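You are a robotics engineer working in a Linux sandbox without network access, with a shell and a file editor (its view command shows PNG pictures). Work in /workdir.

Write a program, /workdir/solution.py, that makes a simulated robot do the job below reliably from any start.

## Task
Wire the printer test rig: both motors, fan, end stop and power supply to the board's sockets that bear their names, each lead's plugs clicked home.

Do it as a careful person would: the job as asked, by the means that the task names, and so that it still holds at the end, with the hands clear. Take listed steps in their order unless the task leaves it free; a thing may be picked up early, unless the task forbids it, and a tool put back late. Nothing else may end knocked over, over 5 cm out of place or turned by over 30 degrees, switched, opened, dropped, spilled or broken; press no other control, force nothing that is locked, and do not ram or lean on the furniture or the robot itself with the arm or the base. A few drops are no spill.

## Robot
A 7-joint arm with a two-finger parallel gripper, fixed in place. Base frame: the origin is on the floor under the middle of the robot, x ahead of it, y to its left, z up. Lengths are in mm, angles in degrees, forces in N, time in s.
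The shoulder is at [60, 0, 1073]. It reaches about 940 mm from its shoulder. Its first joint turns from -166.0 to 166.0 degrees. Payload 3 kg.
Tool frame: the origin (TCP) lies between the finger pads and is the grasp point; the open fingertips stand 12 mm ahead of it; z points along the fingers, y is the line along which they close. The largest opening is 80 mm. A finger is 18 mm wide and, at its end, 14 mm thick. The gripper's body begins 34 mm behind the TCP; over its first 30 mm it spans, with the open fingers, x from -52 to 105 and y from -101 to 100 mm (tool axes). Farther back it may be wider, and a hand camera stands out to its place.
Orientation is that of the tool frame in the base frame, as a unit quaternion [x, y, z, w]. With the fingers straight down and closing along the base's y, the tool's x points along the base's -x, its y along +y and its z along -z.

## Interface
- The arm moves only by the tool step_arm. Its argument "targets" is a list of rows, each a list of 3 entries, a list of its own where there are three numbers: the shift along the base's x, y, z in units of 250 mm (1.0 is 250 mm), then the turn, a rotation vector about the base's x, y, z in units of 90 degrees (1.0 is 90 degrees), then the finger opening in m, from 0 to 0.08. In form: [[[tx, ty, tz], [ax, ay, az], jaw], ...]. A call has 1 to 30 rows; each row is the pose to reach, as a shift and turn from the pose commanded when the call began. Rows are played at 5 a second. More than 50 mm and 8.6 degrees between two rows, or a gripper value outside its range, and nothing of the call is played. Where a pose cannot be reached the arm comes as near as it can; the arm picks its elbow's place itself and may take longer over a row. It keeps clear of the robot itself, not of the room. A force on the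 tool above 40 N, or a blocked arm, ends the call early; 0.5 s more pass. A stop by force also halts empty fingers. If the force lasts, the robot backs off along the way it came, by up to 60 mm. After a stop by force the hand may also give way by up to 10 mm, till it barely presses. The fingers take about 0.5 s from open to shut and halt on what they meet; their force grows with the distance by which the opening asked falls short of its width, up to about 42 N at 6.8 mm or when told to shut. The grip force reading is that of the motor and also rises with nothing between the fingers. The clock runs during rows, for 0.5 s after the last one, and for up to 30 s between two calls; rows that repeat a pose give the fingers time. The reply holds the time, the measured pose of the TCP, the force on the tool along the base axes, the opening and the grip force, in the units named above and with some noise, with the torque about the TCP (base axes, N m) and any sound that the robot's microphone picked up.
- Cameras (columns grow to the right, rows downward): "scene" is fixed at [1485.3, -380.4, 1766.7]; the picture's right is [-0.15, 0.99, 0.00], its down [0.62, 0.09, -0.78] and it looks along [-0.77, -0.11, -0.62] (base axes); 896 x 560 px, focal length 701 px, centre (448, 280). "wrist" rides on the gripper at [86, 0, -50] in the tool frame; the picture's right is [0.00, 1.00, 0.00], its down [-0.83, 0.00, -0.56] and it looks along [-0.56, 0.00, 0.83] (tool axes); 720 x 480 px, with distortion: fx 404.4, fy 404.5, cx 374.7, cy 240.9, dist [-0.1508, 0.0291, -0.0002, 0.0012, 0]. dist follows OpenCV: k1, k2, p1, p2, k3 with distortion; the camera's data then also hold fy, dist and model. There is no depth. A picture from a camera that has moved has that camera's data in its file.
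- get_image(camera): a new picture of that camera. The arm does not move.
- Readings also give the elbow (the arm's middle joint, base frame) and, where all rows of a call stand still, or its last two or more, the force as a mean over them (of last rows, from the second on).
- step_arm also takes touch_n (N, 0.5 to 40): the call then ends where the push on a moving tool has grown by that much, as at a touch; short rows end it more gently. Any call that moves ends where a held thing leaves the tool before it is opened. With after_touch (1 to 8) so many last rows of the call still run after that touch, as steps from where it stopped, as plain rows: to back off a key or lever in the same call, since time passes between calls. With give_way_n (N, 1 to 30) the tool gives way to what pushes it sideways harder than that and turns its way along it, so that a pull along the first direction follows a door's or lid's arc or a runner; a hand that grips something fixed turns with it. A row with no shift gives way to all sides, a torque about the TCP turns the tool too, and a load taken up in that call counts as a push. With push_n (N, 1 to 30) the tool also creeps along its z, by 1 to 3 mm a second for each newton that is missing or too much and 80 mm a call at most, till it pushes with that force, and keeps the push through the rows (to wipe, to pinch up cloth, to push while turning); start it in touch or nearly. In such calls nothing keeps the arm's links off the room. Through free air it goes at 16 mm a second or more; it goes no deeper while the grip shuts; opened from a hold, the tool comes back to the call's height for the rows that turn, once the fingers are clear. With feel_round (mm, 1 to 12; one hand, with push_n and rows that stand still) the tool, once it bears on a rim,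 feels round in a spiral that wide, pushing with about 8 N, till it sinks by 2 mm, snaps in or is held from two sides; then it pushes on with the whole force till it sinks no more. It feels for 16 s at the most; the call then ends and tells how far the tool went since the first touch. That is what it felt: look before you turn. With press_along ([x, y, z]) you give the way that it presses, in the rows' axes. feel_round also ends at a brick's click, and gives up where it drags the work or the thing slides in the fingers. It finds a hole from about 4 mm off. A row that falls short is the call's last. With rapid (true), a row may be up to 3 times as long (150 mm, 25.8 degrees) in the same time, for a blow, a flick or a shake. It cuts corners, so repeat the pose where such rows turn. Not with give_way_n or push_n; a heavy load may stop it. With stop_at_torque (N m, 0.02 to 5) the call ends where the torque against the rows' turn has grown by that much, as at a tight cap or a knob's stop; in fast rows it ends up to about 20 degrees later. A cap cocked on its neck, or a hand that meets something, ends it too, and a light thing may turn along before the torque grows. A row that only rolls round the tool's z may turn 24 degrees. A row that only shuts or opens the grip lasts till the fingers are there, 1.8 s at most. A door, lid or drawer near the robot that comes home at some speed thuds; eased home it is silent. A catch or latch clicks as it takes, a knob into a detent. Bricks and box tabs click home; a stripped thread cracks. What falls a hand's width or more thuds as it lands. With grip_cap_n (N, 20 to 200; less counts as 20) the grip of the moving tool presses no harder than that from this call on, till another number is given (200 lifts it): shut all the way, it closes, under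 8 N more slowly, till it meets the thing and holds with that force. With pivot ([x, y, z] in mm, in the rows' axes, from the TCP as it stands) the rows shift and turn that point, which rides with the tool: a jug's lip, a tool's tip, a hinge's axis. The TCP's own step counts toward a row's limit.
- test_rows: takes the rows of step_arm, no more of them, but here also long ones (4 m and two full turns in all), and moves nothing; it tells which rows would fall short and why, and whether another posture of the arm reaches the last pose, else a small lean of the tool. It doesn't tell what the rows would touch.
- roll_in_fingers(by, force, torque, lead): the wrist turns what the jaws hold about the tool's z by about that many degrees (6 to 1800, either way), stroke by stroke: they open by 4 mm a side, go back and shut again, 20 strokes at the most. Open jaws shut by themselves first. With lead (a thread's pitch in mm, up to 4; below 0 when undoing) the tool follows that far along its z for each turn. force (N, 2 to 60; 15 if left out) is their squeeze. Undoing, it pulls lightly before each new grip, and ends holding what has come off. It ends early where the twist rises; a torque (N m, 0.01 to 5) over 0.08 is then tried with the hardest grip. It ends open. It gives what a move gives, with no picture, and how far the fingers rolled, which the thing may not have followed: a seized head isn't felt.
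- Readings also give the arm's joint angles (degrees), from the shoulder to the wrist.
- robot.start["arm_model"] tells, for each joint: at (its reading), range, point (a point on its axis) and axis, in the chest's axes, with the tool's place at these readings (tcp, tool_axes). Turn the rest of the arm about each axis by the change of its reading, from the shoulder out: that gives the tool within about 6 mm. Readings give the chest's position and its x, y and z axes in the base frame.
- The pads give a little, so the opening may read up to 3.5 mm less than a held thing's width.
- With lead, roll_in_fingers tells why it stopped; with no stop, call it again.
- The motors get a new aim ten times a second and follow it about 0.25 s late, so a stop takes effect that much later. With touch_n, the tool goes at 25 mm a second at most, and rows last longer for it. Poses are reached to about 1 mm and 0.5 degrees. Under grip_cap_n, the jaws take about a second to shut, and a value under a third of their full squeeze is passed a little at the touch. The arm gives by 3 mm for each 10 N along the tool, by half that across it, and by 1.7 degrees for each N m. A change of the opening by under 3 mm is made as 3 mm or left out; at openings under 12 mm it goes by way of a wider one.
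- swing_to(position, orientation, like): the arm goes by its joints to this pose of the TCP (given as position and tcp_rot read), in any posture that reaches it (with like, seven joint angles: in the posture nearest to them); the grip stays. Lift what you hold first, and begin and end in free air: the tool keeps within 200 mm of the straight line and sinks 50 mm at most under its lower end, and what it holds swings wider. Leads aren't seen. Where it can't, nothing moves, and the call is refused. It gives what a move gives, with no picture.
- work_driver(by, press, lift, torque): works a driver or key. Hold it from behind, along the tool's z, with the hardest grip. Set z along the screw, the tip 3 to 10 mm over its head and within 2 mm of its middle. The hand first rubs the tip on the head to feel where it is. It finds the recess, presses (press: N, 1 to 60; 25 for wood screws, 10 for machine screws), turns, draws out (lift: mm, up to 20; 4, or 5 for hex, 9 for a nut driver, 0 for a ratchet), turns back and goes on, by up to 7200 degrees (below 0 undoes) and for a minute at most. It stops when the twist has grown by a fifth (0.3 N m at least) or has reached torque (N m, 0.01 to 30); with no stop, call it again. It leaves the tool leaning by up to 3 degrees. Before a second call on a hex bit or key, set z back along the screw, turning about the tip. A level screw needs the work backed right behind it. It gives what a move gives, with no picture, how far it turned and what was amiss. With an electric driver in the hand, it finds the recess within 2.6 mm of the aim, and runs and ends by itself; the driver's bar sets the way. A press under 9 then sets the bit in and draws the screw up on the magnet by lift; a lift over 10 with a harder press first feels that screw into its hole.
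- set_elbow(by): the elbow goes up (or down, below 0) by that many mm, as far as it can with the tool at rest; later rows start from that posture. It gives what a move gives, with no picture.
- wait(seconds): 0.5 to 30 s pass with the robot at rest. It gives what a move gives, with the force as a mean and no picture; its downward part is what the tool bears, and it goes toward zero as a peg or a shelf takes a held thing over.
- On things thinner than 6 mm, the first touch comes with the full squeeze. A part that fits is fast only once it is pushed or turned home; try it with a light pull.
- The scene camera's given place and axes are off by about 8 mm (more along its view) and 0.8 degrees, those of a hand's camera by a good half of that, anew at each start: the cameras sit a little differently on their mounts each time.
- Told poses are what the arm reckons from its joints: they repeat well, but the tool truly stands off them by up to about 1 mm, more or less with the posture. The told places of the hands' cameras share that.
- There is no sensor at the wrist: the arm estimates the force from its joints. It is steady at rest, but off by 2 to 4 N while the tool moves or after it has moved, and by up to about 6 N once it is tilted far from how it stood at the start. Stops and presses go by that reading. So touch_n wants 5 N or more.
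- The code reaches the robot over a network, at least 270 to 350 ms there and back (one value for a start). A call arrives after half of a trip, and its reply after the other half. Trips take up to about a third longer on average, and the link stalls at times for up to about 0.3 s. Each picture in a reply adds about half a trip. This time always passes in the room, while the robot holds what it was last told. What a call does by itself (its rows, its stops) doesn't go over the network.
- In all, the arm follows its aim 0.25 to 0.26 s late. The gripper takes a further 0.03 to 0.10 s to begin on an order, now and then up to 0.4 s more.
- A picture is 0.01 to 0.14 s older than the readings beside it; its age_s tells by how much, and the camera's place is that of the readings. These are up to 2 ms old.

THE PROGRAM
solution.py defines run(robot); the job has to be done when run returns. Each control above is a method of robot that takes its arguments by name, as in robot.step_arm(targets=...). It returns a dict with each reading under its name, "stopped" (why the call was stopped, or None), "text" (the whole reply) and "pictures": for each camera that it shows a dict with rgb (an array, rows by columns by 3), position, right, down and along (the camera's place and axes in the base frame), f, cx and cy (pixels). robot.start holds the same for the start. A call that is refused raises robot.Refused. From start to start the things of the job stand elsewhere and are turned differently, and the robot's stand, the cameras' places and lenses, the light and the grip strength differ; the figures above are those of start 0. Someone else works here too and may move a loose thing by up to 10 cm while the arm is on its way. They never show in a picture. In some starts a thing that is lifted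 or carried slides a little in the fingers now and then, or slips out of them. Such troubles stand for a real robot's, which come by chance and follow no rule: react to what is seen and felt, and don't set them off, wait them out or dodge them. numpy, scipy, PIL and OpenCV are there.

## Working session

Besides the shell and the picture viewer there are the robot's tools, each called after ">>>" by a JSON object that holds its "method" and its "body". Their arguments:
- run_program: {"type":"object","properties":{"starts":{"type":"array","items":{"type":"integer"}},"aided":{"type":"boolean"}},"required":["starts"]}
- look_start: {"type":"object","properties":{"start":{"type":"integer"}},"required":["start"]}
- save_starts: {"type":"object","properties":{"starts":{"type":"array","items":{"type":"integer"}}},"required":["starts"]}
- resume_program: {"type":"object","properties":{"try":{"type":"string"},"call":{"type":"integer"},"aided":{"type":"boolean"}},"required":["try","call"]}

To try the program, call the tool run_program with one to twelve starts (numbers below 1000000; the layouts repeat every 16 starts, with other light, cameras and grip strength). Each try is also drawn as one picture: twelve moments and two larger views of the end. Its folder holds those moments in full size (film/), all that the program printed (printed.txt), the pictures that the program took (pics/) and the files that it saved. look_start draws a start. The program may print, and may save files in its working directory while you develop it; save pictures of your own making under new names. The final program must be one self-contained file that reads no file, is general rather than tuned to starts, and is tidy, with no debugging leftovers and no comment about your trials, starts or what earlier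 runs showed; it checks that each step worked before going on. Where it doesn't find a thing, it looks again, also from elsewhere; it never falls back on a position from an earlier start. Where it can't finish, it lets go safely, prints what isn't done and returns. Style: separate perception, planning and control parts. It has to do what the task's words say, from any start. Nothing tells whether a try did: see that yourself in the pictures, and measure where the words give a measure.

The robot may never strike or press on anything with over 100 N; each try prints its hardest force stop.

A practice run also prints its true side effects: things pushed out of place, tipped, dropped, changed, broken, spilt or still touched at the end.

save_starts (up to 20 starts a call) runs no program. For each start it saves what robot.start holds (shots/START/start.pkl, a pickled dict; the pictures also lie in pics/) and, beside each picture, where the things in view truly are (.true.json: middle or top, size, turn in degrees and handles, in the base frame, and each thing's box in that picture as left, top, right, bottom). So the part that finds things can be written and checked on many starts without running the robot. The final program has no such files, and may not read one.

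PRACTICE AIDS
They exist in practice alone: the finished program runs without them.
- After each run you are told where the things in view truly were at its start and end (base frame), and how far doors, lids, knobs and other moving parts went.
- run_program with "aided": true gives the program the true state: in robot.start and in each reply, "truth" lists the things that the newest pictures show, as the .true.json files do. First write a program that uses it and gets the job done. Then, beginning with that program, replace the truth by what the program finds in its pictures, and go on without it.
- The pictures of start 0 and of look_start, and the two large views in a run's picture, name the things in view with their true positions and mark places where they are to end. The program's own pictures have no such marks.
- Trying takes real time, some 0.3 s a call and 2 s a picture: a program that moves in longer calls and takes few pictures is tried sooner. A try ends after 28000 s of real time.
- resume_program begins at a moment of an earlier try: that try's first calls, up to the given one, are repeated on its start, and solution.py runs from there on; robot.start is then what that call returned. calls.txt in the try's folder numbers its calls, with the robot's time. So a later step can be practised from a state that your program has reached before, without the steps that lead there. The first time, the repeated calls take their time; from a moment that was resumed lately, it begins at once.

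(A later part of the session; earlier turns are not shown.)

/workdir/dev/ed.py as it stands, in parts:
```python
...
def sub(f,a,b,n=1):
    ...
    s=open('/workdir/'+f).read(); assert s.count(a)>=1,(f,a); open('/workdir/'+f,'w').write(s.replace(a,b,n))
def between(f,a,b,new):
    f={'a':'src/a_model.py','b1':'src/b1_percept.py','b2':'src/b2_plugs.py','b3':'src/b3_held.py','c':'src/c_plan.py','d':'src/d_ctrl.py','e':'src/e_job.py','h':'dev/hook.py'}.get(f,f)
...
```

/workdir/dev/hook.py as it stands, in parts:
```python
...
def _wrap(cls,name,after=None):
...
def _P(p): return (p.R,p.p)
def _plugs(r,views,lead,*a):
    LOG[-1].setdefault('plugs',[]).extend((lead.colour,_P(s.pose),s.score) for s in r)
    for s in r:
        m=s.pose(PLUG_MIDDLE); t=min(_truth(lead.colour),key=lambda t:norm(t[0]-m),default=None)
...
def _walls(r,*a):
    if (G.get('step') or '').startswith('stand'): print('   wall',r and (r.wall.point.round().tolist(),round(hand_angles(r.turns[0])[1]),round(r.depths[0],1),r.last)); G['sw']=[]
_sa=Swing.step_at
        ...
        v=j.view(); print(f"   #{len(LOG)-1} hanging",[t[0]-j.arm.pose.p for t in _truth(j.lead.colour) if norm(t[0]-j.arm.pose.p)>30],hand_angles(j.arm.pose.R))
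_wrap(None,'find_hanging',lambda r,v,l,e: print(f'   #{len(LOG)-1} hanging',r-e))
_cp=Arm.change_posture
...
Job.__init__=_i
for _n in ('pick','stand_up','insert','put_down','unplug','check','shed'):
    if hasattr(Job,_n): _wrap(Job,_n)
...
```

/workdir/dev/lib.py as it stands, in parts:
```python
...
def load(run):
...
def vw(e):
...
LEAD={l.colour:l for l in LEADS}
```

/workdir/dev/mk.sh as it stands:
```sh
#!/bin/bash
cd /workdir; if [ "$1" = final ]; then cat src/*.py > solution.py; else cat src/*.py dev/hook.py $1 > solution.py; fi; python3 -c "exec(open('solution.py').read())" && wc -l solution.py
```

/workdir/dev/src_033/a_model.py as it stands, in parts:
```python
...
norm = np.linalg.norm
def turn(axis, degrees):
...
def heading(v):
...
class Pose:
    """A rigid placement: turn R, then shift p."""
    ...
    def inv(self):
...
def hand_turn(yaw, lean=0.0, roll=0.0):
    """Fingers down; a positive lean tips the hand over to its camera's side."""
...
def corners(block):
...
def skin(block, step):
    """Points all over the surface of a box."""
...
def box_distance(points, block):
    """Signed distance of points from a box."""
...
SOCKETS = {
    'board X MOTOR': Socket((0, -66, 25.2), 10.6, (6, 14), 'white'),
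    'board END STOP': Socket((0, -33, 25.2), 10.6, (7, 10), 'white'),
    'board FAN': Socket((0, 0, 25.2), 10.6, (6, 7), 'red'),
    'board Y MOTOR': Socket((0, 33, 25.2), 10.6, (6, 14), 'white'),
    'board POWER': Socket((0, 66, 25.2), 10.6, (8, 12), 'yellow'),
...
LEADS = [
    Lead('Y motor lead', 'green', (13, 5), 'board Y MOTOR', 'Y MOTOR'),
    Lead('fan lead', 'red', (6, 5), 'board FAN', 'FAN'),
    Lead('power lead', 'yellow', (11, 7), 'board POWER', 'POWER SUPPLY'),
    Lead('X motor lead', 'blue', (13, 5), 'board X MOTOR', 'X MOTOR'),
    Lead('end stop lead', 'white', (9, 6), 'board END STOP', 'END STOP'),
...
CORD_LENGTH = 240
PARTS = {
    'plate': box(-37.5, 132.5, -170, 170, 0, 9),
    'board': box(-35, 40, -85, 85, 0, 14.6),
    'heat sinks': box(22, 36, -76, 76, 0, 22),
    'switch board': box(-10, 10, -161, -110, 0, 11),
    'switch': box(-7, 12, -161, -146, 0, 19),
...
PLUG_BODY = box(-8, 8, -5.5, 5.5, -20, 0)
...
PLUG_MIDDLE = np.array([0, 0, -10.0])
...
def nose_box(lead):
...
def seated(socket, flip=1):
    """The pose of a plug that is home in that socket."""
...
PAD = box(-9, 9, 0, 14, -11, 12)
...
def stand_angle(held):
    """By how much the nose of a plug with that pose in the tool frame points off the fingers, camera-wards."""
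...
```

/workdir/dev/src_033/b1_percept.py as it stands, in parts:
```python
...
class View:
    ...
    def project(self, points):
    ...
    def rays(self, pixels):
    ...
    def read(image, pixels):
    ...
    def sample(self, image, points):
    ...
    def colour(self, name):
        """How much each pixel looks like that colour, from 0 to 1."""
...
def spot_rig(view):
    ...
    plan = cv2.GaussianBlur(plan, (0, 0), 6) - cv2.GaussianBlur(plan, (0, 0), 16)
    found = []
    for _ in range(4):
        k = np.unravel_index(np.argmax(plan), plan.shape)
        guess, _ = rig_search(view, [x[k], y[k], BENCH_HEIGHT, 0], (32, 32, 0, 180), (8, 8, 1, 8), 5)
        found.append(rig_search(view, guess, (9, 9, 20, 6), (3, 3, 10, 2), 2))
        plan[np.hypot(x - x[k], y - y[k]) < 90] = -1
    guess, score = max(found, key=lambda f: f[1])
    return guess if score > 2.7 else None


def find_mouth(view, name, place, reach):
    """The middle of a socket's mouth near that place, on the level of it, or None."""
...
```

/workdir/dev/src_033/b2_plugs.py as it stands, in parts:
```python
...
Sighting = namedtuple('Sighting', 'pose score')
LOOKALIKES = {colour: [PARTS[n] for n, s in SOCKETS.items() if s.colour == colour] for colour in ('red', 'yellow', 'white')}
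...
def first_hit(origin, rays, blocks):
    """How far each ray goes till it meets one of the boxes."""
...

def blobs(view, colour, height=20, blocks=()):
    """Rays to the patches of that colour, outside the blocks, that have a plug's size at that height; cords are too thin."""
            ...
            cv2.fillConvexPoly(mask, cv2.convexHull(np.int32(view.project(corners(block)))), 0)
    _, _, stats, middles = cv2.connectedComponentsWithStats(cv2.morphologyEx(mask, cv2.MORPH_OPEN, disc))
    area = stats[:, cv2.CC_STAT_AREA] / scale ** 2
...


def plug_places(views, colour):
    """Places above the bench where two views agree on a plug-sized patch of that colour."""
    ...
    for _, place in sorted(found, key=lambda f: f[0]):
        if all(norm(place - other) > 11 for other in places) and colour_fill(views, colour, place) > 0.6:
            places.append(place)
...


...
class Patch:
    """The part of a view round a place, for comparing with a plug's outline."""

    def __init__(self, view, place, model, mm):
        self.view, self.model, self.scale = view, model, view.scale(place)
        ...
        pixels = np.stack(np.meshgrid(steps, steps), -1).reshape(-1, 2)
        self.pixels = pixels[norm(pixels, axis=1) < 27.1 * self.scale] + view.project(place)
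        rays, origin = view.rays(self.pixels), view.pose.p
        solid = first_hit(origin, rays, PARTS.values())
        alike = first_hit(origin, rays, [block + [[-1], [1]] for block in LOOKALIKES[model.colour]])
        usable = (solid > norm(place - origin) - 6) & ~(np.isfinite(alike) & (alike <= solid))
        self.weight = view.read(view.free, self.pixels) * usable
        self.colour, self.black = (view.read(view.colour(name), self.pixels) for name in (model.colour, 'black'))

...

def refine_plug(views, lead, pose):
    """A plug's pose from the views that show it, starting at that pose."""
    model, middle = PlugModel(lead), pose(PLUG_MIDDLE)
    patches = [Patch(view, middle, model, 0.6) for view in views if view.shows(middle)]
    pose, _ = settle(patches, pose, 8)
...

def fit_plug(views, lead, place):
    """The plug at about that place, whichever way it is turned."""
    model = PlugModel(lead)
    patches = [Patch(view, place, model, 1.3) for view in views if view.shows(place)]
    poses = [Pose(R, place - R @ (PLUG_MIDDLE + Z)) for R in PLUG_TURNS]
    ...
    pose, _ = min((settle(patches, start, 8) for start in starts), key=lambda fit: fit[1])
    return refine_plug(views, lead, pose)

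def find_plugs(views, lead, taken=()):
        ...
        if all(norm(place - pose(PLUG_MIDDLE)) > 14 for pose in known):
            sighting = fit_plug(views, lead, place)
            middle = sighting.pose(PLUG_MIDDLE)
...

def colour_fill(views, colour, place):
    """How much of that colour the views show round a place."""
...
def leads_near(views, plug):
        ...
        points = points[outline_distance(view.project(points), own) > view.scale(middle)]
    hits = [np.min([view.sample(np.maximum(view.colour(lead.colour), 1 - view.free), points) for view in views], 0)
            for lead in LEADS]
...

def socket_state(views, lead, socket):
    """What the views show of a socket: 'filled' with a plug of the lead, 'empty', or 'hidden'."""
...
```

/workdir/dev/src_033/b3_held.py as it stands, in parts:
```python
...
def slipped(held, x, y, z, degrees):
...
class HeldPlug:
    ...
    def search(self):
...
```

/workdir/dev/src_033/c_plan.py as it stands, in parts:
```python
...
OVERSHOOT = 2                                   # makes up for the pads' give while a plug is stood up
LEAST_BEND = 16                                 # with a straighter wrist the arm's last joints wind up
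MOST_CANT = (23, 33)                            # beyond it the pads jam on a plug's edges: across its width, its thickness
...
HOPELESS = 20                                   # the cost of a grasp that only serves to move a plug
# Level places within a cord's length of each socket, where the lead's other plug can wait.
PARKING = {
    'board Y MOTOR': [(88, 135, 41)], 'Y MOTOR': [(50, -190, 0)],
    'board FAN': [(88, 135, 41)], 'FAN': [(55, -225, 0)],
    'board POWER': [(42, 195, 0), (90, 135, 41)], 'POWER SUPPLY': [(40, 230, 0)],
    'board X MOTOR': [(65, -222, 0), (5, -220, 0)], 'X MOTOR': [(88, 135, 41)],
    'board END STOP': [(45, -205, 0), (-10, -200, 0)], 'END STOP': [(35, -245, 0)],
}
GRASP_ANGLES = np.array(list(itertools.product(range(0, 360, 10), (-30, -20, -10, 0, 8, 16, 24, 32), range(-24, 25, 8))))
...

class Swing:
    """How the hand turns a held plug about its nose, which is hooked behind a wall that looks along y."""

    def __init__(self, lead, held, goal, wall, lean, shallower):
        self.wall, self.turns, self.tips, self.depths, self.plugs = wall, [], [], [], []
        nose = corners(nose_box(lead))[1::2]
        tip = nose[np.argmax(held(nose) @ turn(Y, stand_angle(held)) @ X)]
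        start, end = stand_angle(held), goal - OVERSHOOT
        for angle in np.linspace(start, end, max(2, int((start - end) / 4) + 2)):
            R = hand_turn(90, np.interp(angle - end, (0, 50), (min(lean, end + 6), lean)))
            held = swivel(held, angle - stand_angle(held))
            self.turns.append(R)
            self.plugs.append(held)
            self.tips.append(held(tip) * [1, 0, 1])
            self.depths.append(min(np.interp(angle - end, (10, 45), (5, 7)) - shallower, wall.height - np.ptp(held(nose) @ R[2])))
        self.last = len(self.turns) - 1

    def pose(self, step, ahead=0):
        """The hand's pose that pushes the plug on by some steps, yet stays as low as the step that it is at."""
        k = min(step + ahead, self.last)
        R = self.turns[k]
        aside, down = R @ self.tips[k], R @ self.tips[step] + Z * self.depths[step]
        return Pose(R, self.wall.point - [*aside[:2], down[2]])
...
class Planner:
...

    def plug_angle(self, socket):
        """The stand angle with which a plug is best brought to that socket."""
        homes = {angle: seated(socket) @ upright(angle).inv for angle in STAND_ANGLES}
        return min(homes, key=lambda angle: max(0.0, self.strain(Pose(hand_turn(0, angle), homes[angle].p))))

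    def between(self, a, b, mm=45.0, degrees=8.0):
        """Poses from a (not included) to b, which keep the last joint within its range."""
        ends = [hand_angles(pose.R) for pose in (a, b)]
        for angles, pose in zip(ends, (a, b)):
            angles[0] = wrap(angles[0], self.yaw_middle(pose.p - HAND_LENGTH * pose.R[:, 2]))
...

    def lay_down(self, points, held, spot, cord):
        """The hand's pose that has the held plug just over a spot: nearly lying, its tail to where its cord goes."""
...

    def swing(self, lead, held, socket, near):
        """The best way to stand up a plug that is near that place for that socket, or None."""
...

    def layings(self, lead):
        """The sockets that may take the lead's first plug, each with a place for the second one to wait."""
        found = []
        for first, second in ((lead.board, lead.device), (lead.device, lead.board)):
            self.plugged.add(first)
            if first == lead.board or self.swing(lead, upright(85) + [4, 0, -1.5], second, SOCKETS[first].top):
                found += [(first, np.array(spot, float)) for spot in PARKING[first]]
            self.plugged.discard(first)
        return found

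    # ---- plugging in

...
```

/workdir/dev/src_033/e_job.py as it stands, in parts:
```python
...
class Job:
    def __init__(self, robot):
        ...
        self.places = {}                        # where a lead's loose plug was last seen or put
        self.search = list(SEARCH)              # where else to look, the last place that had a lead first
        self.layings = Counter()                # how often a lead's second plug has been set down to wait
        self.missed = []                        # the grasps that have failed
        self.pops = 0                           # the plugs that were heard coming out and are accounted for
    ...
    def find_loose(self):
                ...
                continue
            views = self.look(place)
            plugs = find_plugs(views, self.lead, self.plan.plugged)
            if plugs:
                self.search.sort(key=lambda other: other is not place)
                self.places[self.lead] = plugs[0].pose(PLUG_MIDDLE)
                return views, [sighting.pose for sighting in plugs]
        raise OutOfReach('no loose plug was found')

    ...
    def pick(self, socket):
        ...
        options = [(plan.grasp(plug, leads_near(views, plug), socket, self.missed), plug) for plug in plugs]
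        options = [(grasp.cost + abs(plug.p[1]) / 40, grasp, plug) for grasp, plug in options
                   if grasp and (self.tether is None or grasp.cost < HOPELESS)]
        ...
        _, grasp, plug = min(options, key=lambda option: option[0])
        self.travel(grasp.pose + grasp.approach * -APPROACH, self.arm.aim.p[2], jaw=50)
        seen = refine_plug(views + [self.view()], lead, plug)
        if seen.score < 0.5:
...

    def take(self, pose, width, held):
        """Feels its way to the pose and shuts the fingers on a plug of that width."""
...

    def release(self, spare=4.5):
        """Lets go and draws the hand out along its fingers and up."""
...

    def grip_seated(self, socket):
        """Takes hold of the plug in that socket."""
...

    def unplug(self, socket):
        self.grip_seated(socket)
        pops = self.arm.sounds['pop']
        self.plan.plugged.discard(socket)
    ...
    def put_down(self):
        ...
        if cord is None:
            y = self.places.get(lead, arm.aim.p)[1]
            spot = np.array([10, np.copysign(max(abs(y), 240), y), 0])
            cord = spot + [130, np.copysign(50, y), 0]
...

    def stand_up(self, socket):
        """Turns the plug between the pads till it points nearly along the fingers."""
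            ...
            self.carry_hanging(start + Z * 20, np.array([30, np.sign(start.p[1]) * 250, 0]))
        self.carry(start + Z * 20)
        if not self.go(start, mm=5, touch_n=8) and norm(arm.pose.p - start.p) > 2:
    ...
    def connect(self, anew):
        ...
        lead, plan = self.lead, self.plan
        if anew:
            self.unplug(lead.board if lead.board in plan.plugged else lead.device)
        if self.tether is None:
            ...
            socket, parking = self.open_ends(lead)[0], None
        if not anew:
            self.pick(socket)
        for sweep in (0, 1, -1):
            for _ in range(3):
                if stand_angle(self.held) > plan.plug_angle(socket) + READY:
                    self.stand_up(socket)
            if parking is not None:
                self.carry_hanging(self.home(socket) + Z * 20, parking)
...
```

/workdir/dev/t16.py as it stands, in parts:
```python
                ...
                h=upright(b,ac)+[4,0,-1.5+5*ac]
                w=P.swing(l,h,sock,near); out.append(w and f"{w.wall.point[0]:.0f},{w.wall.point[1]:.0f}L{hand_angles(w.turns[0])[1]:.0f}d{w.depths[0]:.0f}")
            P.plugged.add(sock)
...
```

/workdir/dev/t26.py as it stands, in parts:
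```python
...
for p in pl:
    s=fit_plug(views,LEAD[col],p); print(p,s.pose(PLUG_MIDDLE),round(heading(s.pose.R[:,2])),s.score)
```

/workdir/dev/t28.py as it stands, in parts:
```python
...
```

```bash
cd /workdir/dev && cat > e1.py <<'E'
from ed import *
# blobs: split merged patches
between('b2',"    _, _, stats, middles = cv2.connectedComponentsWithStats","def plug_places",'''    count, labels = cv2.connectedComponents(cv2.morphologyEx(mask, cv2.MORPH_OPEN, disc))
    middles = []
    for label in range(1, count):
        pixels = np.argwhere(labels == label)[:, ::-1]
        area = len(pixels) / scale ** 2
        if 50 < area < 1800:
            middles.append(pixels.mean(0))
        if 600 < area < 1800:
            middles += halves(pixels)
    return view.rays(middles) if middles else np.zeros((0, 3))


''')
sub('b2','def blobs(','''def halves(pixels):
    """The middles of a patch's two halves, for two plugs that lie side by side."""
    spread = pixels - pixels.mean(0)
    side = spread @ np.linalg.eigh(spread.T @ spread)[1][:, 1] > 0
    return [pixels[side].mean(0), pixels[~side].mean(0)]


def blobs(''')
sub('b2','''        rays, origin = view.rays(self.pixels), view.pose.p
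        solid = first_hit(origin, rays, PARTS.values())
        alike = first_hit(origin, rays, [block + [[-1], [1]] for block in LOOKALIKES[model.colour]])
        usable = (solid > norm(place - origin) - 6) & ~(np.isfinite(alike) & (alike <= solid))
''','''        rays, origin = view.rays(self.pixels), view.pose.p
        usable = (first_hit(origin, rays, PARTS.values()) > norm(place - origin) - 6) & ~ends_on_lookalike(origin, rays, model.colour)
''')
sub('b2','def halves(','''def ends_on_lookalike(origin, rays, colour):
    """Which rays end on a part of the rig that has a lead's colour."""
    alike = first_hit(origin, rays, [block + [[-1], [1]] for block in LOOKALIKES[colour]])
    return np.isfinite(alike) & (alike <= first_hit(origin, rays, PARTS.values()))


def halves(''')
between('b2','    hits = [np.min([view.sample(np.maximum','def socket_state','''    found = []
    for lead in LEADS:
        alike = points
        for view in views:
            alike = alike[view.sample(np.maximum(view.colour(lead.colour), 1 - view.free), alike) > 0.6]
        rig = [ends_on_lookalike(view.pose.p, alike - view.pose.p, lead.colour) for view in views]
        found.append(alike[~np.any(rig, 0)] if views else alike[:0])
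    return np.concatenate(found)


''')
# swing: keep the fingertips clear of the wall
between('c','class Swing:','    def pose(self, step','''class Swing:
    """How the hand turns a held plug about its nose, which is hooked behind a wall that looks along y."""

    def __init__(self, lead, held, goal, wall, lean, margin):
        self.wall, self.turns, self.tips, self.plugs = wall, [], [], []
        nose = corners(nose_box(lead))[1::2]
        tip = nose[np.argmax(held(nose) @ turn(Y, stand_angle(held)) @ X)]
        start, end = stand_angle(held), goal - OVERSHOOT
        self.depth = 6.0
        for angle in np.linspace(start, end, max(2, int((start - end) / 4) + 2)):
            R = hand_turn(90, np.interp(angle - end, (0, 50), (min(lean, end + 6), lean)))
            held = swivel(held, angle - stand_angle(held))
            self.turns.append(R)
            self.plugs.append(held)
            self.tips.append(held(tip) * [1, 0, 1])
            _, ahead, above = R @ (PAD[1] * [1, 0, 1] - self.tips[-1])
            self.depth = min(self.depth, wall.height - np.ptp(held(nose) @ R[2]), above - margin if ahead < 0.5 else np.inf)
        self.depth = max(self.depth, LEAST_HOOK)
        self.last = len(self.turns) - 1

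''')
sub('c','Z * self.depths[step]','Z * self.depth')
sub('c','LEAST_BEND = 16 ','LEAST_HOOK = 3.2                                # how far at least its nose has to reach down behind the wall\nLEAST_BEND = 16 ')
between('c','    def swing(self, lead','    def layings','''    def swing(self, lead, held, socket, near, margin=2.2):
        """The best way to stand up a plug that is near that place for that socket, or None.

        The fingertips are to pass over the wall by the margin.
        """
        hand, goal, tether = hand_points(16), self.plug_angle(socket), self.tether(lead)
        found = []
        for wall, lean in itertools.product(self.walls(), (48, 42, 36, 31)):
            slant = stand_angle(held) - lean
            if slant > 64 or (lean == 48 and slant < 48):
                continue
            swing = Swing(lead, held, goal, wall, lean, margin)
            start = swing.pose(0) + Y * 3
            poses = [start + Z * 15, swing.pose(swing.last)] + [swing.pose(k) for k in range(0, swing.last, 3)]
            wound = abs(winding(poses[1], tether))
            if tether is not None and norm((start.p - tether)[:2]) + wound / 4 > CORD_LENGTH - 55:
                continue
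            strain = max(self.strain(pose) for pose in poses)
            poses += [swing.pose(k, 3) + Z * 1.5 for k in range(0, swing.last, 3)]
            if strain > 1 or self.clearance((start @ held)(plug_points(lead))) < 0.7 or any(self.clearance(pose(hand)) < 0.7 for pose in poses):
                continue
            detour = norm((wall.point - near)[:2]) + (0 if tether is None else norm((wall.point - SOCKETS[socket].top)[:2]))
            cost = detour / 70 + max(0, slant - 45) / 5 + 6 - swing.depth + 3 * max(0, strain) + max(0, wound - 150) / 10
            found.append((cost, swing))
        return min(found, key=lambda f: f[0])[1] if found else None

''')
between('c','    def plug_angle(','    def between(','''    def plug_angle(self, socket):
        """The stand angle with which a plug is best brought to that socket; it may turn out steeper."""
        def cost(angle):
            home = seated(socket) @ upright(angle).inv
            return max(0.0, self.strain(Pose(hand_turn(0, angle), home.p))) + (not self.insertions(upright(angle - READY), socket))

        return min(STAND_ANGLES, key=cost)

''')
sub('h','round(r.depths[0],1)','float(round(r.depth,1))')
E
python3 e1.py && python3 t26.py 33.0 24 red && python3 t26.py 33.2 22 red && python3 t28.py && sed -i 's/w.depths\[0\]:.0f/w.depth:.1f/; s/(30,300 if l.colour in(.red.,.green.) else -300,0)/(83,-38,0) if l.colour=="green" else (30,300 if l.colour=="red" else -300,0)/' t16.py && python3 t16.py
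```

```text
[array([  3., -13.,   6.]), array([ 62., 185.,   6.]), array([ 74., 185.,   6.]), array([ 51., 185.,   6.]), array([ 233., -120.,    6.])]
[array([ 62., 185.,   6.]), array([ 74., 185.,   6.]), array([ 51., 184.,   6.])]
[array([ 62., 184.,   6.])]
[array([ 60.9 , 185.15,   7.18]), array([ 73.55, 184.86,   6.05])]
[ 60.9  185.15   7.18] [ 54.3  188.87  13.7 ] -174 0.36135601810223694
[ 73.55 184.86   6.05] [ 62.56 187.25  12.11] 54 0.3920614547808905
[array([  3., -13.,   6.]), array([ 65., 210.,   6.]), array([ 76., 203.,   6.]), array([ 55., 217.,   6.]), array([ 238., -119.,    6.])]
[array([ 65., 210.,   6.]), array([ 76., 203.,   6.]), array([ 54., 217.,   6.])]
[array([ 64., 210.,   6.])]
[array([ 64.54, 210.24,   6.08]), array([ 53.8 , 216.91,   7.01]), array([ 75.99, 203.12,   5.77])]
[ 64.54 210.24   6.08] [ 58.57 214.89  12.03] 157 0.276607737471836
[ 53.8  216.91   7.01] [ 54.48 218.31   7.26] -116 0.7691796283148311
[ 75.99 203.12   5.77] [ 76.13 204.58   6.46] -132 0.7570011880916778
0 17[-20,34] 21[-20,40] 17[-20,40] 21[-20,37]* 17[-20,34] 21[-20,46] 17[-20,34] 25[-20,40] 17[-20,34] 17[-20,40]
1 21[-20,37] 25[-20,46] 21[-20,37] 25[-20,43]* 21[-20,37] 25[-20,40] 21[-20,37] 25[-20,46] 21[-20,37] 21[-20,37]
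2 13[-20,34] 21[-20,40] 13[-20,40] 21[-20,37]* 17[-20,34] 21[-20,52] 17[-20,34] 21[-20,40] 13[-20,34] 17[-20,40]
4 13[-20,31] 17[-20,37] 13[-20,40] 21[-20,31]* 13[-20,31] 17[-20,55] 13[-20,31] 17[-20,37] 13[-20,31] 13[-20,40]
5 13[-20,31] 21[-20,34] 13[-20,40] 21[4,31] 13[-20,31] 17[-20,55] 13[-20,31] 17[-20,37] 13[-20,31] 17[-20,40]
3 17[-20,37] 25[-20,43] 17[-20,40] 25[-14,37]* 17[-20,37] 21[-20,40] 21[-20,37] 25[-20,43] 21[-20,37] 25[-20,37]
14 21[-20,37] 25[-20,46] 21[-20,37] 25[-20,43]* 21[-20,37] 25[-20,40] 21[-20,37] 25[-20,46] 21[-20,37] 21[-20,37]
12 13[-20,31] 21[-20,37] 13[-20,40] 21[-20,34]* 17[-20,31] 21[-20,55] 13[-20,31] 21[-20,37] 13[-20,31] 13[-20,40]
start 0
  green 2 Y MOTOR 63,-94L42d5.4 63,-94L42d4.9 56,164L42d6.0 63,-94L42d5.4 63,-94L42d4.9 -1,-118L42d3.3
  red 2 FAN 56,164L42d5.4 56,164L42d4.9 56,164L42d6.0 63,-94L42d5.4 63,-94L42d4.9 63,-94L42d6.0
  yellow 2 board POWER -1,-118L42d5.5 56,164L42d5.0 -1,-118L42d4.8 56,164L42d5.5 56,164L42d5.0 56,164L42d6.0
  blue 3 X MOTOR -1,-118L42d5.4 -1,-118L42d4.9 -1,-118L42d3.3 -1,-118L42d5.4 -1,-118L42d4.9 -1,-118L42d3.3
  white 2 board END STOP -1,-118L42d5.6 -1,-118L42d5.0 None -1,-118L42d5.6 -1,-118L42d5.0 None
6
start 1
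  green 2 Y MOTOR 63,-94L42d5.4 63,-94L42d4.9 56,164L42d6.0 63,-94L42d5.4 63,-94L42d4.9 -1,-118L42d3.3
  red 2 FAN 56,164L42d5.4 56,164L42d4.9 56,164L42d6.0 63,-94L42d5.4 63,-94L42d4.9 63,-94L42d6.0
  yellow 2 board POWER -1,-118L42d5.5 56,164L42d5.0 -1,-118L42d4.8 56,164L42d5.5 56,164L42d5.0 56,164L42d6.0
  blue 3 X MOTOR -1,-118L42d5.4 -1,-118L42d4.9 -1,-118L42d3.3 -1,-118L42d5.4 -1,-118L42d4.9 -1,-118L42d3.3
  white 2 board END STOP -1,-118L42d5.4 -1,-118L42d5.0 None -1,-118L42d5.4 -1,-118L42d5.0 None
6
start 4
  green 2 Y MOTOR 63,-94L42d5.4 63,-94L42d4.9 56,164L42d6.0 63,-94L42d5.4 63,-94L42d4.9 -1,-118L42d3.3
  red 2 FAN 56,164L42d5.4 56,164L42d4.9 56,164L42d6.0 63,-94L42d5.4 63,-94L42d4.9 63,-94L42d6.0
  yellow 2 board POWER -1,-118L42d5.5 56,164L42d5.0 -1,-118L42d4.8 56,164L42d5.5 56,164L42d5.0 56,164L42d6.0
  blue 3 X MOTOR -1,-118L42d5.4 -1,-118L42d4.9 -1,-118L42d3.3 -1,-118L42d5.4 -1,-118L42d4.9 -1,-118L42d3.3
  white 2 board END STOP -1,-118L42d5.4 -1,-118L42d5.1 None -1,-118L42d5.4 -1,-118L42d5.1 None
7
start 5
  green 2 Y MOTOR 63,-94L42d5.4 63,-94L42d4.9 56,164L42d6.0 63,-94L42d5.4 63,-94L42d4.9 -1,-118L42d3.3
  red 2 FAN 56,164L42d5.4 56,164L42d4.9 56,164L42d6.0 63,-94L42d5.4 63,-94L42d4.9 63,-94L42d6.0
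  yellow 2 board POWER -1,-118L42d5.5 56,164L42d5.0 -1,-118L42d4.8 56,164L42d5.5 56,164L42d5.0 56,164L42d6.0
  blue 3 X MOTOR -1,-118L42d5.4 -1,-118L42d4.9 -1,-118L42d3.3 -1,-118L42d5.4 -1,-118L42d4.9 -1,-118L42d3.3
  white 2 board END STOP -1,-118L42d5.4 -1,-118L42d5.1 None -1,-118L42d5.6 -1,-118L42d5.0 None
6
start 3
  green 2 Y MOTOR 63,-94L42d5.4 63,-94L42d4.9 56,164L42d6.0 63,-94L42d5.4 63,-94L42d4.9 -1,-118L42d3.3
  red 2 FAN 56,164L42d5.4 56,164L42d4.9 56,164L42d6.0 63,-94L42d5.4 63,-94L42d4.9 63,-94L42d6.0
  yellow 2 board POWER -1,-118L42d5.5 56,164L42d5.0 -1,-118L42d4.8 56,164L42d5.5 56,164L42d5.0 56,164L42d6.0
  blue 3 X MOTOR -1,-118L42d5.4 -1,-118L42d4.9 -1,-118L42d3.3 -1,-118L42d5.4 -1,-118L42d4.9 -1,-118L42d3.3
  white 2 board END STOP -1,-118L42d5.4 -1,-118L42d5.0 None -1,-118L42d5.4 -1,-118L42d5.0 None
6
start 14
  green 2 Y MOTOR 63,-94L42d5.4 63,-94L42d4.9 56,164L42d6.0 63,-94L42d5.4 63,-94L42d4.9 -1,-118L42d3.3
  red 2 FAN 56,164L42d5.4 56,164L42d4.9 56,164L42d6.0 63,-94L42d5.4 63,-94L42d4.9 63,-94L42d6.0
  yellow 2 board POWER -1,-118L42d5.5 56,164L42d5.0 -1,-118L42d4.8 56,164L42d5.5 56,164L42d5.0 56,164L42d6.0
  blue 3 X MOTOR -1,-118L42d5.4 -1,-118L42d4.9 -1,-118L42d3.3 -1,-118L42d5.4 -1,-118L42d4.9 -1,-118L42d3.3
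  white 2 board END STOP -1,-118L42d5.4 -1,-118L42d5.0 None -1,-118L42d5.4 -1,-118L42d5.0 None
6
```

```bash
cd /workdir/dev && cat > e2.py <<'E'
from ed import *
sub('c',"self.clearance((start @ held)(plug_points(lead))) < 0.7 or any(self.clearance(pose(hand)) < 0.7 for pose in poses):","min(map(self.clearance, [(start @ held)(skin(PLUG_BODY, 5))] + [pose(hand) for pose in poses])) < 0.7:")
sub('b2','''    """The part of a view round a place, for comparing with a plug's outline."""

    def __init__(self, view, place, model, mm):''','''    """The part of a view round a place, short of the places beside it, for comparing with a plug's outline."""

    def __init__(self, view, place, model, mm, beside):''')
sub('b2','''        self.weight = view.read(view.free, self.pixels) * usable
''','''        for other in beside:
            if 15 < norm(other - place) < 32:
                usable &= norm(self.pixels - view.project(other), axis=1) > norm(self.pixels - view.project(place), axis=1)
        self.weight = view.read(view.free, self.pixels) * usable
''')
sub('b2','def refine_plug(views, lead, pose):','def refine_plug(views, lead, pose, beside):')
sub('b2','Patch(view, middle, model, 0.6)','Patch(view, middle, model, 0.6, beside)')
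sub('b2','def fit_plug(views, lead, place):','def fit_plug(views, lead, place, beside):')
sub('b2','Patch(view, place, model, 1.3)','Patch(view, place, model, 1.3, beside)')
sub('b2','return refine_plug(views, lead, pose)','return refine_plug(views, lead, pose, beside)')
sub('b2','''    found = []
    for place in plug_places(views, lead.colour)[:8]:''','''    found, places = [], plug_places(views, lead.colour)[:10]
    for place in places:''')
sub('b2','sighting = fit_plug(views, lead, place)','sighting = fit_plug(views, lead, place, places)')
sub('b2','norm(place - other) > 11 for other in places','norm(place - other) > 8 for other in places')
E
python3 e2.py && sed -i 's/fit_plug(views,LEAD\[col\],p)/fit_plug(views,LEAD[col],p,pl)/' t26.py && python3 t26.py 33.0 24 red | tail -3 && python3 t26.py 33.2 22 red | tail -3; python3 t16.py | head -12; cat t22.py
```

```text
[ 60.9  185.15   7.18] [ 50.74 188.78  12.69] -177 0.5595522823464798
[ 73.55 184.86   6.05] [ 72.92 186.09   7.64] -131 0.8447903277803512
[ 50.39 185.14   7.06] [ 51.35 187.62   6.67] -104 0.8850159074700831
[ 64.54 210.24   6.08] [ 52.94 218.63  12.89] 168 0.5489825607459418
[ 53.8  216.91   7.01] [ 54.71 218.2    6.61] -117 0.9163294244258902
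[ 75.99 203.12   5.77] [ 76.83 204.3    6.12] -128 0.8944587289520586
start 0
  green 2 Y MOTOR 83,-28L42d5.3 83,-28L48d4.9 63,-94L42d5.3 83,-28L42d5.3 83,-28L48d4.9 63,-94L42d5.3
  red 2 FAN 56,164L42d5.4 56,164L42d4.9 56,164L42d6.0 63,-94L42d5.4 63,-94L42d4.9 63,-94L42d6.0
  yellow 2 board POWER -1,-118L42d5.5 56,164L42d5.0 -1,-118L42d4.8 56,164L42d5.5 56,164L42d5.0 56,164L42d6.0
  blue 3 X MOTOR -1,-118L42d5.4 -1,-118L42d4.9 -1,-118L42d3.3 -1,-118L42d5.4 -1,-118L42d4.9 -1,-118L42d3.3
  white 2 board END STOP -1,-118L42d5.6 -1,-118L42d5.0 -1,-118L42d6.0 -1,-118L42d5.6 -1,-118L42d5.0 -1,-118L42d6.0
15
start 1
  green 2 Y MOTOR 83,-28L42d5.3 83,-28L48d4.9 63,-94L42d5.3 83,-28L42d5.3 83,-28L48d4.9 63,-94L42d5.3
  red 2 FAN 56,164L42d5.4 56,164L42d4.9 56,164L42d6.0 63,-94L42d5.4 63,-94L42d4.9 63,-94L42d6.0
  yellow 2 board POWER -1,-118L42d5.5 56,164L42d5.0 -1,-118L42d4.8 56,164L42d5.5 56,164L42d5.0 56,164L42d6.0
  blue 3 X MOTOR -1,-118L42d5.4 -1,-118L42d4.9 -1,-118L42d3.3 -1,-118L42d5.4 -1,-118L42d4.9 -1,-118L42d3.3
from lib import *
# all white sightings in logged looks, against truth
for run in sys.argv[1:]:
    L=load(run)
    for i,e in enumerate(L):
        st=e['step'] or ''
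        if ('plugs' in e and 'white' in st) or (st.startswith('check') and i>=2 and L[i-2]['step']==st and L[i-2]['n']>=e['n']-4):
            F=Pose(*e['frame']); t=[F.inv(t['centre']) for t in e['truth'] or [] if t['name']=='white plug']
            t0=time.time(); r=find_plugs([vw(L[k]) for k in (i-2,i-1,i)],LEAD['white'],e['plugged'])
            print(run,i,st,[(np.round(s.pose(PLUG_MIDDLE)).tolist(),round(s.score,2),round(min([norm(x-s.pose(PLUG_MIDDLE)) for x in t] or [99]))) for s in r],len(e.get('plugs',[])),round(time.time()-t0))
```

```bash
cd /workdir/dev && cat > e3.py <<'E'
from ed import *
sub('b2','''        for other in beside:
            if 15 < norm(other - place) < 32:
                usable &= norm(self.pixels - view.project(other), axis=1) > norm(self.pixels - view.project(place), axis=1)
''','''        for other in map(view.project, beside):
            if norm(other - middle) > 15 * self.scale:
                usable &= norm(self.pixels - other, axis=1) > norm(self.pixels - middle, axis=1)
''')
sub('b2','''        self.pixels = pixels[norm(pixels, axis=1) < 27.1 * self.scale] + view.project(place)
''','''        middle = view.project(place)
        self.pixels = pixels[norm(pixels, axis=1) < 27.1 * self.scale] + middle
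''')
between('b2','    found, places = [], plug_places','def colour_fill','''    known, places = [seated(name)(PLUG_MIDDLE) for name in taken], plug_places(views, lead.colour)[:10]
    sightings, found = [], []
    for place in places:
        if all(norm(place - other) > 14 for other in known + [s.pose(PLUG_MIDDLE) for s in sightings if s.score > 0.8]):
            sightings.append(fit_plug(views, lead, place, places))
    for sighting in sorted(sightings, key=lambda s: -s.score):
        middle = sighting.pose(PLUG_MIDDLE)
        if sighting.score > 0.55 and all(norm(middle - other) > 12 for other in known) and box_distance(middle, PARTS['board']) > 3.5:
            found.append(sighting.pose)
            known.append(middle)
    return found[:2]


''')
sub('c',"""    'board Y MOTOR': [(88, 135, 41)], 'Y MOTOR': [(50, -190, 0)],
    'board FAN': [(88, 135, 41)], 'FAN': [(55, -225, 0)],
    'board POWER': [(42, 195, 0), (90, 135, 41)], 'POWER SUPPLY': [(40, 230, 0)],
    'board X MOTOR': [(65, -222, 0), (5, -220, 0)], 'X MOTOR': [(88, 135, 41)],
    'board END STOP': [(45, -205, 0), (-10, -200, 0)], 'END STOP': [(35, -245, 0)],
""","""    'board Y MOTOR': [ON_SUPPLY], 'Y MOTOR': [(58, -195, 0)],
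    'board FAN': [ON_SUPPLY], 'FAN': [(60, -225, 0)],
    'board POWER': [(50, 195, 0), ON_SUPPLY], 'POWER SUPPLY': [(48, 230, 0)],
    'board X MOTOR': [(78, -225, 0), (15, -225, 0)], 'X MOTOR': [ON_SUPPLY],
    'board END STOP': [(58, -210, 0), (0, -205, 0)], 'END STOP': [(43, -245, 0)],
""")
sub('c',"# Level places within","ON_SUPPLY = (95, 137, 41)\n# Level places within")
sub('c','    def lay_down(','''    def cord_grasp(self, plug):
        """The hand's pose that pinches the cord just behind a plug, or None."""
        pose = self.level(Pose(hand_turn(heading(-plug.R[:, 2])), plug([0, 0, -36])))
        for _ in range(4):
            pose = pose + Z * (0.5 - self.clearance(pose(hand_points(12))))
        return pose if pose(Z * 12)[2] < plug([0, 0, -26])[2] else None

    def lay_down(''')

sub('e','''        self.search = list(SEARCH) ''','''        self.lanes = {}                         # how far to the side a lead was first found
        self.search = list(SEARCH) ''')
sub('e','''        self.missed = []  ''','''        self.searches = 0                       # how many searches have come to nothing
        self.missed = []  ''')
sub('e','''            views = self.look(place)
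''','''            views = self.look(place, yaw=(0, 50, -50)[self.searches % 3])
''')
sub('e','''                self.places[self.lead] = plugs[0].pose(PLUG_MIDDLE)
                return views, [sighting.pose for sighting in plugs]
''','''                self.places[self.lead] = plugs[0](PLUG_MIDDLE)
                self.lanes.setdefault(self.lead, np.mean([plug.p[1] for plug in plugs]))
                self.searches = 0
                return views, plugs
        self.searches += 1
''')
between('e','        options = [(grasp.cost + abs','        self.travel(grasp.pose + grasp.approach','''        # Held by the plug that lay nearer to the rig, a lead hangs without a sideways bow.
        options = [(grasp.cost + abs(plug.p[1]) / 8, grasp, plug) for grasp, plug in options
                   if grasp and (self.tether is None or grasp.cost < HOPELESS)]
        if self.tether is None and (not options or len(self.missed) > 2):
            self.draw_apart(plugs)
            raise Setback('its plugs lay too close to something')
        if not options:
            raise OutOfReach('no plug can be gripped where it lies')
        _, grasp, plug = min(options, key=lambda option: option[0])
''')
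sub('e','refine_plug(views + [self.view()], lead, plug)','refine_plug(views + [self.view()], lead, plug, [other(PLUG_MIDDLE) for other in plugs])')
between('e','    def take(self','    def release','''    def draw_apart(self, plugs):
        """Pinches the cord behind a plug that the fingers can't get round, and draws that plug into the open."""
        self.missed.clear()
        for plug in sorted(plugs, key=lambda plug: -abs(plug.p[1])):
            pose = self.plan.cord_grasp(plug)
            if pose:
                self.travel(pose + Z * 25, self.arm.aim.p[2], jaw=12)
                self.go(pose, mm=5, touch_n=8)
                self.arm.follow([], jaw=0, rest=1, grip_cap_n=GRIP)
                way = pose.R[:, 0] * -40 + Y * np.sign(plug.p[1]) * 40
                self.go(pose + Z * 25, self.plan.eased(pose + way + Z * 25), self.plan.eased(pose + way + Z * 6), mm=10, touch_n=10)
                return

    def reach(self, pose):
        """Feels its way to the pose; tells whether it got there, or nearly."""
        return self.go(pose, mm=5, touch_n=8) or norm(self.arm.pose.p - pose.p) < 4.5

    def take(self, pose, width, held):
        """Shuts the fingers on a plug of that width, which is to be so held with the hand at that pose."""
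        arm = self.arm
        if not self.reach(pose):
            raise Setback('something is in the way of the fingers')
        arm.follow([], jaw=0, rest=1, grip_cap_n=GRIP)
        if not arm.grips or abs(arm.width - width + 0.5) > 1.5:
            raise Setback('the fingers did not close squarely on the plug')
        self.held = arm.pose.inv @ pose @ held

''')
between('e','    def grip_seated','        pops = self.arm','''    def grip_seated(self, socket, *angles):
        """Takes hold of the plug in that socket, at one of those stand angles if there is room for it."""
        plan = self.plan
        plan.plugged.discard(socket)
        holds = [(home, upright(angle)) for angle in (*angles, plan.plug_angle(socket))
                 for home in plan.insertions(upright(angle), socket)]
        plan.plugged.add(socket)
        if not holds:
            raise Setback('the plug can not be reached in its socket')
        home, held = holds[0]
        self.travel(home + home.R[:, 2] * -35, ABOVE_CORDS, jaw=20)
        for aside in (1.2, -1.2, None):
            if self.reach(home) or aside is None:
                break
            home = holds[0][0] + Y * aside
            self.move(home + home.R[:, 2] * -30, mm=10)
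        self.take(home, 16, held)

    def unplug(self, socket):
        """Pulls the lead's one plug that is in, and holds it for the socket that is to take it next."""
        layings = self.plan.layings(self.lead, socket)
        self.grip_seated(socket, self.plan.plug_angle(layings[self.layings[self.lead] % len(layings)][0]))
''')
sub('e','''            y = self.places.get(lead, arm.aim.p)[1]
''','''            y = self.lanes.get(lead, arm.aim.p[1])
''')
between('e','    def stand_up','        self.carry(start + Z * 20)','''    def stand_up(self, socket, margin):
        """Turns the plug between the pads till it points nearly along the fingers."""
        arm, plan = self.arm, self.plan
        # The first lead is taken on to the rig, lest its cord sweep over the one that lies next to it.
        near = arm.aim.p if plan.plugged else np.array(SOCKETS[self.lead.device].top)
        flatter = slipped(self.held, 0, 0, 0, np.clip(90 - stand_angle(self.held), -12, 0))
        swing = plan.swing(self.lead, self.held, socket, near, margin) or plan.swing(self.lead, flatter, socket, near, margin)
        if not swing:
            raise Setback('the plug can not be stood up as it is held')
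        start = swing.pose(0) + Y * 3
        if self.tether is None and norm((start.p - arm.aim.p)[:2]) > 220:
            self.carry_hanging(start + Z * 20, np.array((30, np.sign(start.p[1]) * 250, 0) if plan.plugged else ON_SUPPLY))
''')
sub('e','''            for _ in range(3):
                if stand_angle(self.held) > plan.plug_angle(socket) + READY:
                    self.stand_up(socket)
''','''            for margin in (2.2, 3.0, 4.0):
                if stand_angle(self.held) > plan.plug_angle(socket) + READY:
                    self.stand_up(socket, margin)
''')
between('e','        if anew:\n','        if not anew:','''        if anew or self.tether is None:
            taken = {lead.board, lead.device} & plan.plugged
            layings = plan.layings(lead)
            socket, parking = layings[self.layings[lead] % len(layings)]
            if taken:
                self.unplug(taken.pop(), plan.plug_angle(socket))
        else:
            socket, parking = self.open_ends(lead)[0], None
''')
between('e','    def unplug(','        pops = self.arm','''    def unplug(self, socket, angle):
        self.grip_seated(socket, angle)
''')
between('c','    def layings(','    # ---- plugging in','''    def layings(self, lead):
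        """The sockets that may take the lead's first plug, each with a place for the second one to wait."""
        found, plugged = [], self.plugged
        for first, second in ((lead.board, lead.device), (lead.device, lead.board)):
            self.plugged = plugged - {second} | {first}
            if first == lead.board or self.swing(lead, upright(85) + [4, 0, -1.5], second, SOCKETS[first].top):
                found += [(first, np.array(spot, float)) for spot in PARKING[first]]
        self.plugged = plugged
        return found

''')
sub('h','''    LOG[-1].setdefault('plugs',[]).extend((lead.colour,_P(s.pose),s.score) for s in r)
''','''    r=[Sighting(p,G['sc'].get(id(p),0)) for p in r]
    LOG[-1].setdefault('plugs',[]).extend((lead.colour,_P(s.pose),s.score) for s in r)
''')
sub('h',"_wrap(None,'find_hanging'","G['sc']={}; _wrap(None,'fit_plug',lambda r,*a:G['sc'].__setitem__(id(r.pose),r.score))\n_wrap(None,'find_hanging'")
sub('h',"'check','shed')","'check','shed','draw_apart')")
E
python3 e3.py && cd .. && dev/mk.sh && cd dev && cat > t29.py <<'E'
from lib import *
# all logged looks again, against truth
for run in sys.argv[1:]:
    L=load(run); n=0
    for i,e in enumerate(L):
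        if 'plugs' in e and n<14:
            n+=1; col=e['step'].split()[1]; F=Pose(*e['frame']); t=[F.inv(t['centre']) for t in e['truth'] or [] if t['name']==col+' plug']
            t0=time.time(); vs=[vw(L[k]) for k in (i-2,i-1,i)]; r=find_plugs(vs,LEAD[col],e['plugged'])
            print(run,i,col,[(round(float(min([norm(x-s(PLUG_MIDDLE)) for x in t] or [99])),1),len(leads_near(vs,s))) for s in r],len(e.get('plugs',[])),round(time.time()-t0))
E
(python3 t29.py 33.6 > /tmp/a.txt & python3 t29.py 33.8 33.0 >/tmp/b.txt; wait; cat /tmp/a.txt /tmp/b.txt)
```

```text
1857 solution.py
33.6 7 green [(2.4, 25), (2.0, 12)] 2 4
33.6 16 green [(1.5, 77)] 1 6
33.6 23 red [(1.9, 69), (1.4, 37)] 2 4
33.6 31 red [(0.9, 66)] 1 4
33.6 39 yellow [] 0 0
33.6 42 yellow [(3.0, 214), (2.5, 266)] 2 2
33.6 52 yellow [(0.7, 0)] 1 4
33.6 59 blue [(3.0, 285), (2.3, 88)] 2 2
33.6 68 blue [(3.2, 16)] 1 1
33.6 75 white [(1.8, 33), (1.9, 19)] 2 6
33.6 84 white [(2.3, 305), (1.8, 43)] 2 5
33.6 93 white [(1.0, 46)] 1 8
33.8 7 green [(1.3, 348), (2.0, 288)] 2 2
33.8 15 green [(1.6, 100)] 1 7
33.8 22 red [(2.0, 56), (1.7, 155)] 2 3
33.8 31 red [(1.3, 98)] 2 6
33.8 38 yellow [] 0 0
33.8 41 yellow [(1.2, 111), (1.1, 32)] 2 4
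33.8 50 yellow [(1.7, 0)] 1 3
33.8 57 blue [(1.8, 117), (2.1, 12)] 2 4
33.8 66 blue [(0.9, 38)] 1 1
33.8 73 white [(2.5, 67), (1.9, 33)] 2 6
33.8 84 white [(1.7, 2), (1.5, 97)] 2 7
33.8 92 white [(1.3, 74)] 1 8
33.0 7 green [(1.2, 226), (0.4, 362)] 2 1
33.0 16 green [(1.9, 58)] 1 5
33.0 24 red [(2.7, 783), (3.0, 682)] 0 2
33.0 27 red [] 0 0
33.0 30 red [] 0 1
33.0 33 red [] 0 0
33.0 36 red [] 0 1
33.0 39 red [(2.3, 607), (1.8, 676)] 0 2
33.0 42 red [(341.6, 131)] 0 5
33.0 45 red [(2.7, 772), (3.0, 656)] 0 2
33.0 48 red [] 0 0
33.0 51 red [] 0 1
33.0 54 red [] 0 0
33.0 57 red [] 0 1
```

```bash
cd /workdir/dev && python3 t26.py 33.0 42 red | tail -6; python3 sh.py 33.0 2 0.7 41 22
```

```text
[ 186.11 -122.43   41.97] [ 193.   -116.5    37.39] -76 0.37923731157035967
[215.34 -95.09  15.64] [212.32 -99.    19.72] 156 0.46890856859019187
[ 188.11 -132.19   41.78] [ 178.76 -136.83   47.97] 141 0.39578678636263676
[ 218.65 -105.46   14.51] [ 224.38 -101.99   13.02] 178 0.12765104152384432
[ 70.76 -92.38  -6.32] [ 65.71 -95.36  11.02] 44 0.0
[234.65 -97.37   1.76] [ 232.62 -100.64    6.11] -172 0.12787013260064467
```

View /workdir/v/a.png

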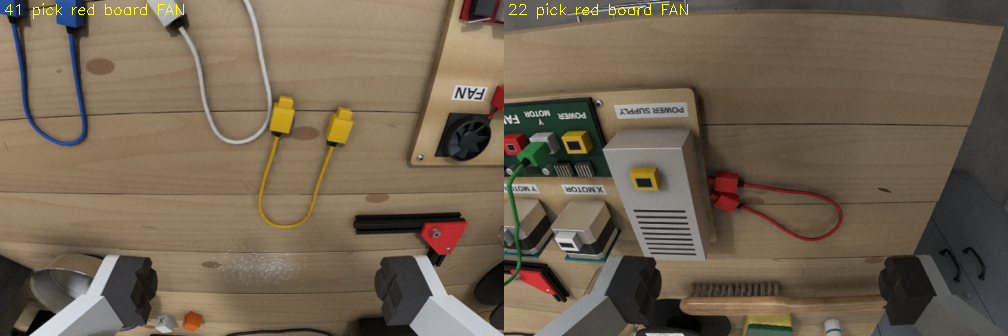

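```bash
cd /workdir/dev && python3 t26.py 33.0 42 red | tail -10 | head -4; cat ../runs/02[4-9]*/printed.txt ../runs/03*/printed.txt | grep " plug \[" | python3 -c "
import sys,re,numpy as np
T=[];F=[]
for l in sys.stdin:
    m=re.search(r'sc ([\d.]+)(?: err \[(.*?)\])?',l); e=np.linalg.norm([float(x) for x in m[2].split()]) if m[2] else 999
    (T if e<8 else F).append(float(m[1]))
print(len(T),sorted(T)[:25]); print(sorted(F))"
```

```text
[array([ 233., -101.,    6.])]
[array([ 216.11, -120.54,   20.84]), array([ 163.32, -143.75,   62.51]), array([ 186.11, -122.43,   41.97]), array([215.34, -95.09,  15.64]), array([ 188.11, -132.19,   41.78]), array([ 218.65, -105.46,   14.51]), array([ 70.76, -92.38,  -6.32]), array([234.65, -97.37,   1.76])]
[ 216.11 -120.54   20.84] [ 218.92 -117.99   17.4 ] -145 0.2671798314574906
[ 163.32 -143.75   62.51] [ 171.37 -140.15   57.31] -154 0.552730285024576
213 [0.71, 0.72, 0.72, 0.74, 0.74, 0.76, 0.77, 0.78, 0.78, 0.79, 0.79, 0.8, 0.8, 0.8, 0.81, 0.82, 0.83, 0.83, 0.84, 0.84, 0.85, 0.85, 0.85, 0.85, 0.86]
[0.57, 0.77]
```

```bash
cd /workdir && sed -i 's/sighting.score > 0.55 and all/sighting.score > 0.66 and all/' src/b2_plugs.py && dev/mk.sh
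```

```text
1857 solution.py
```

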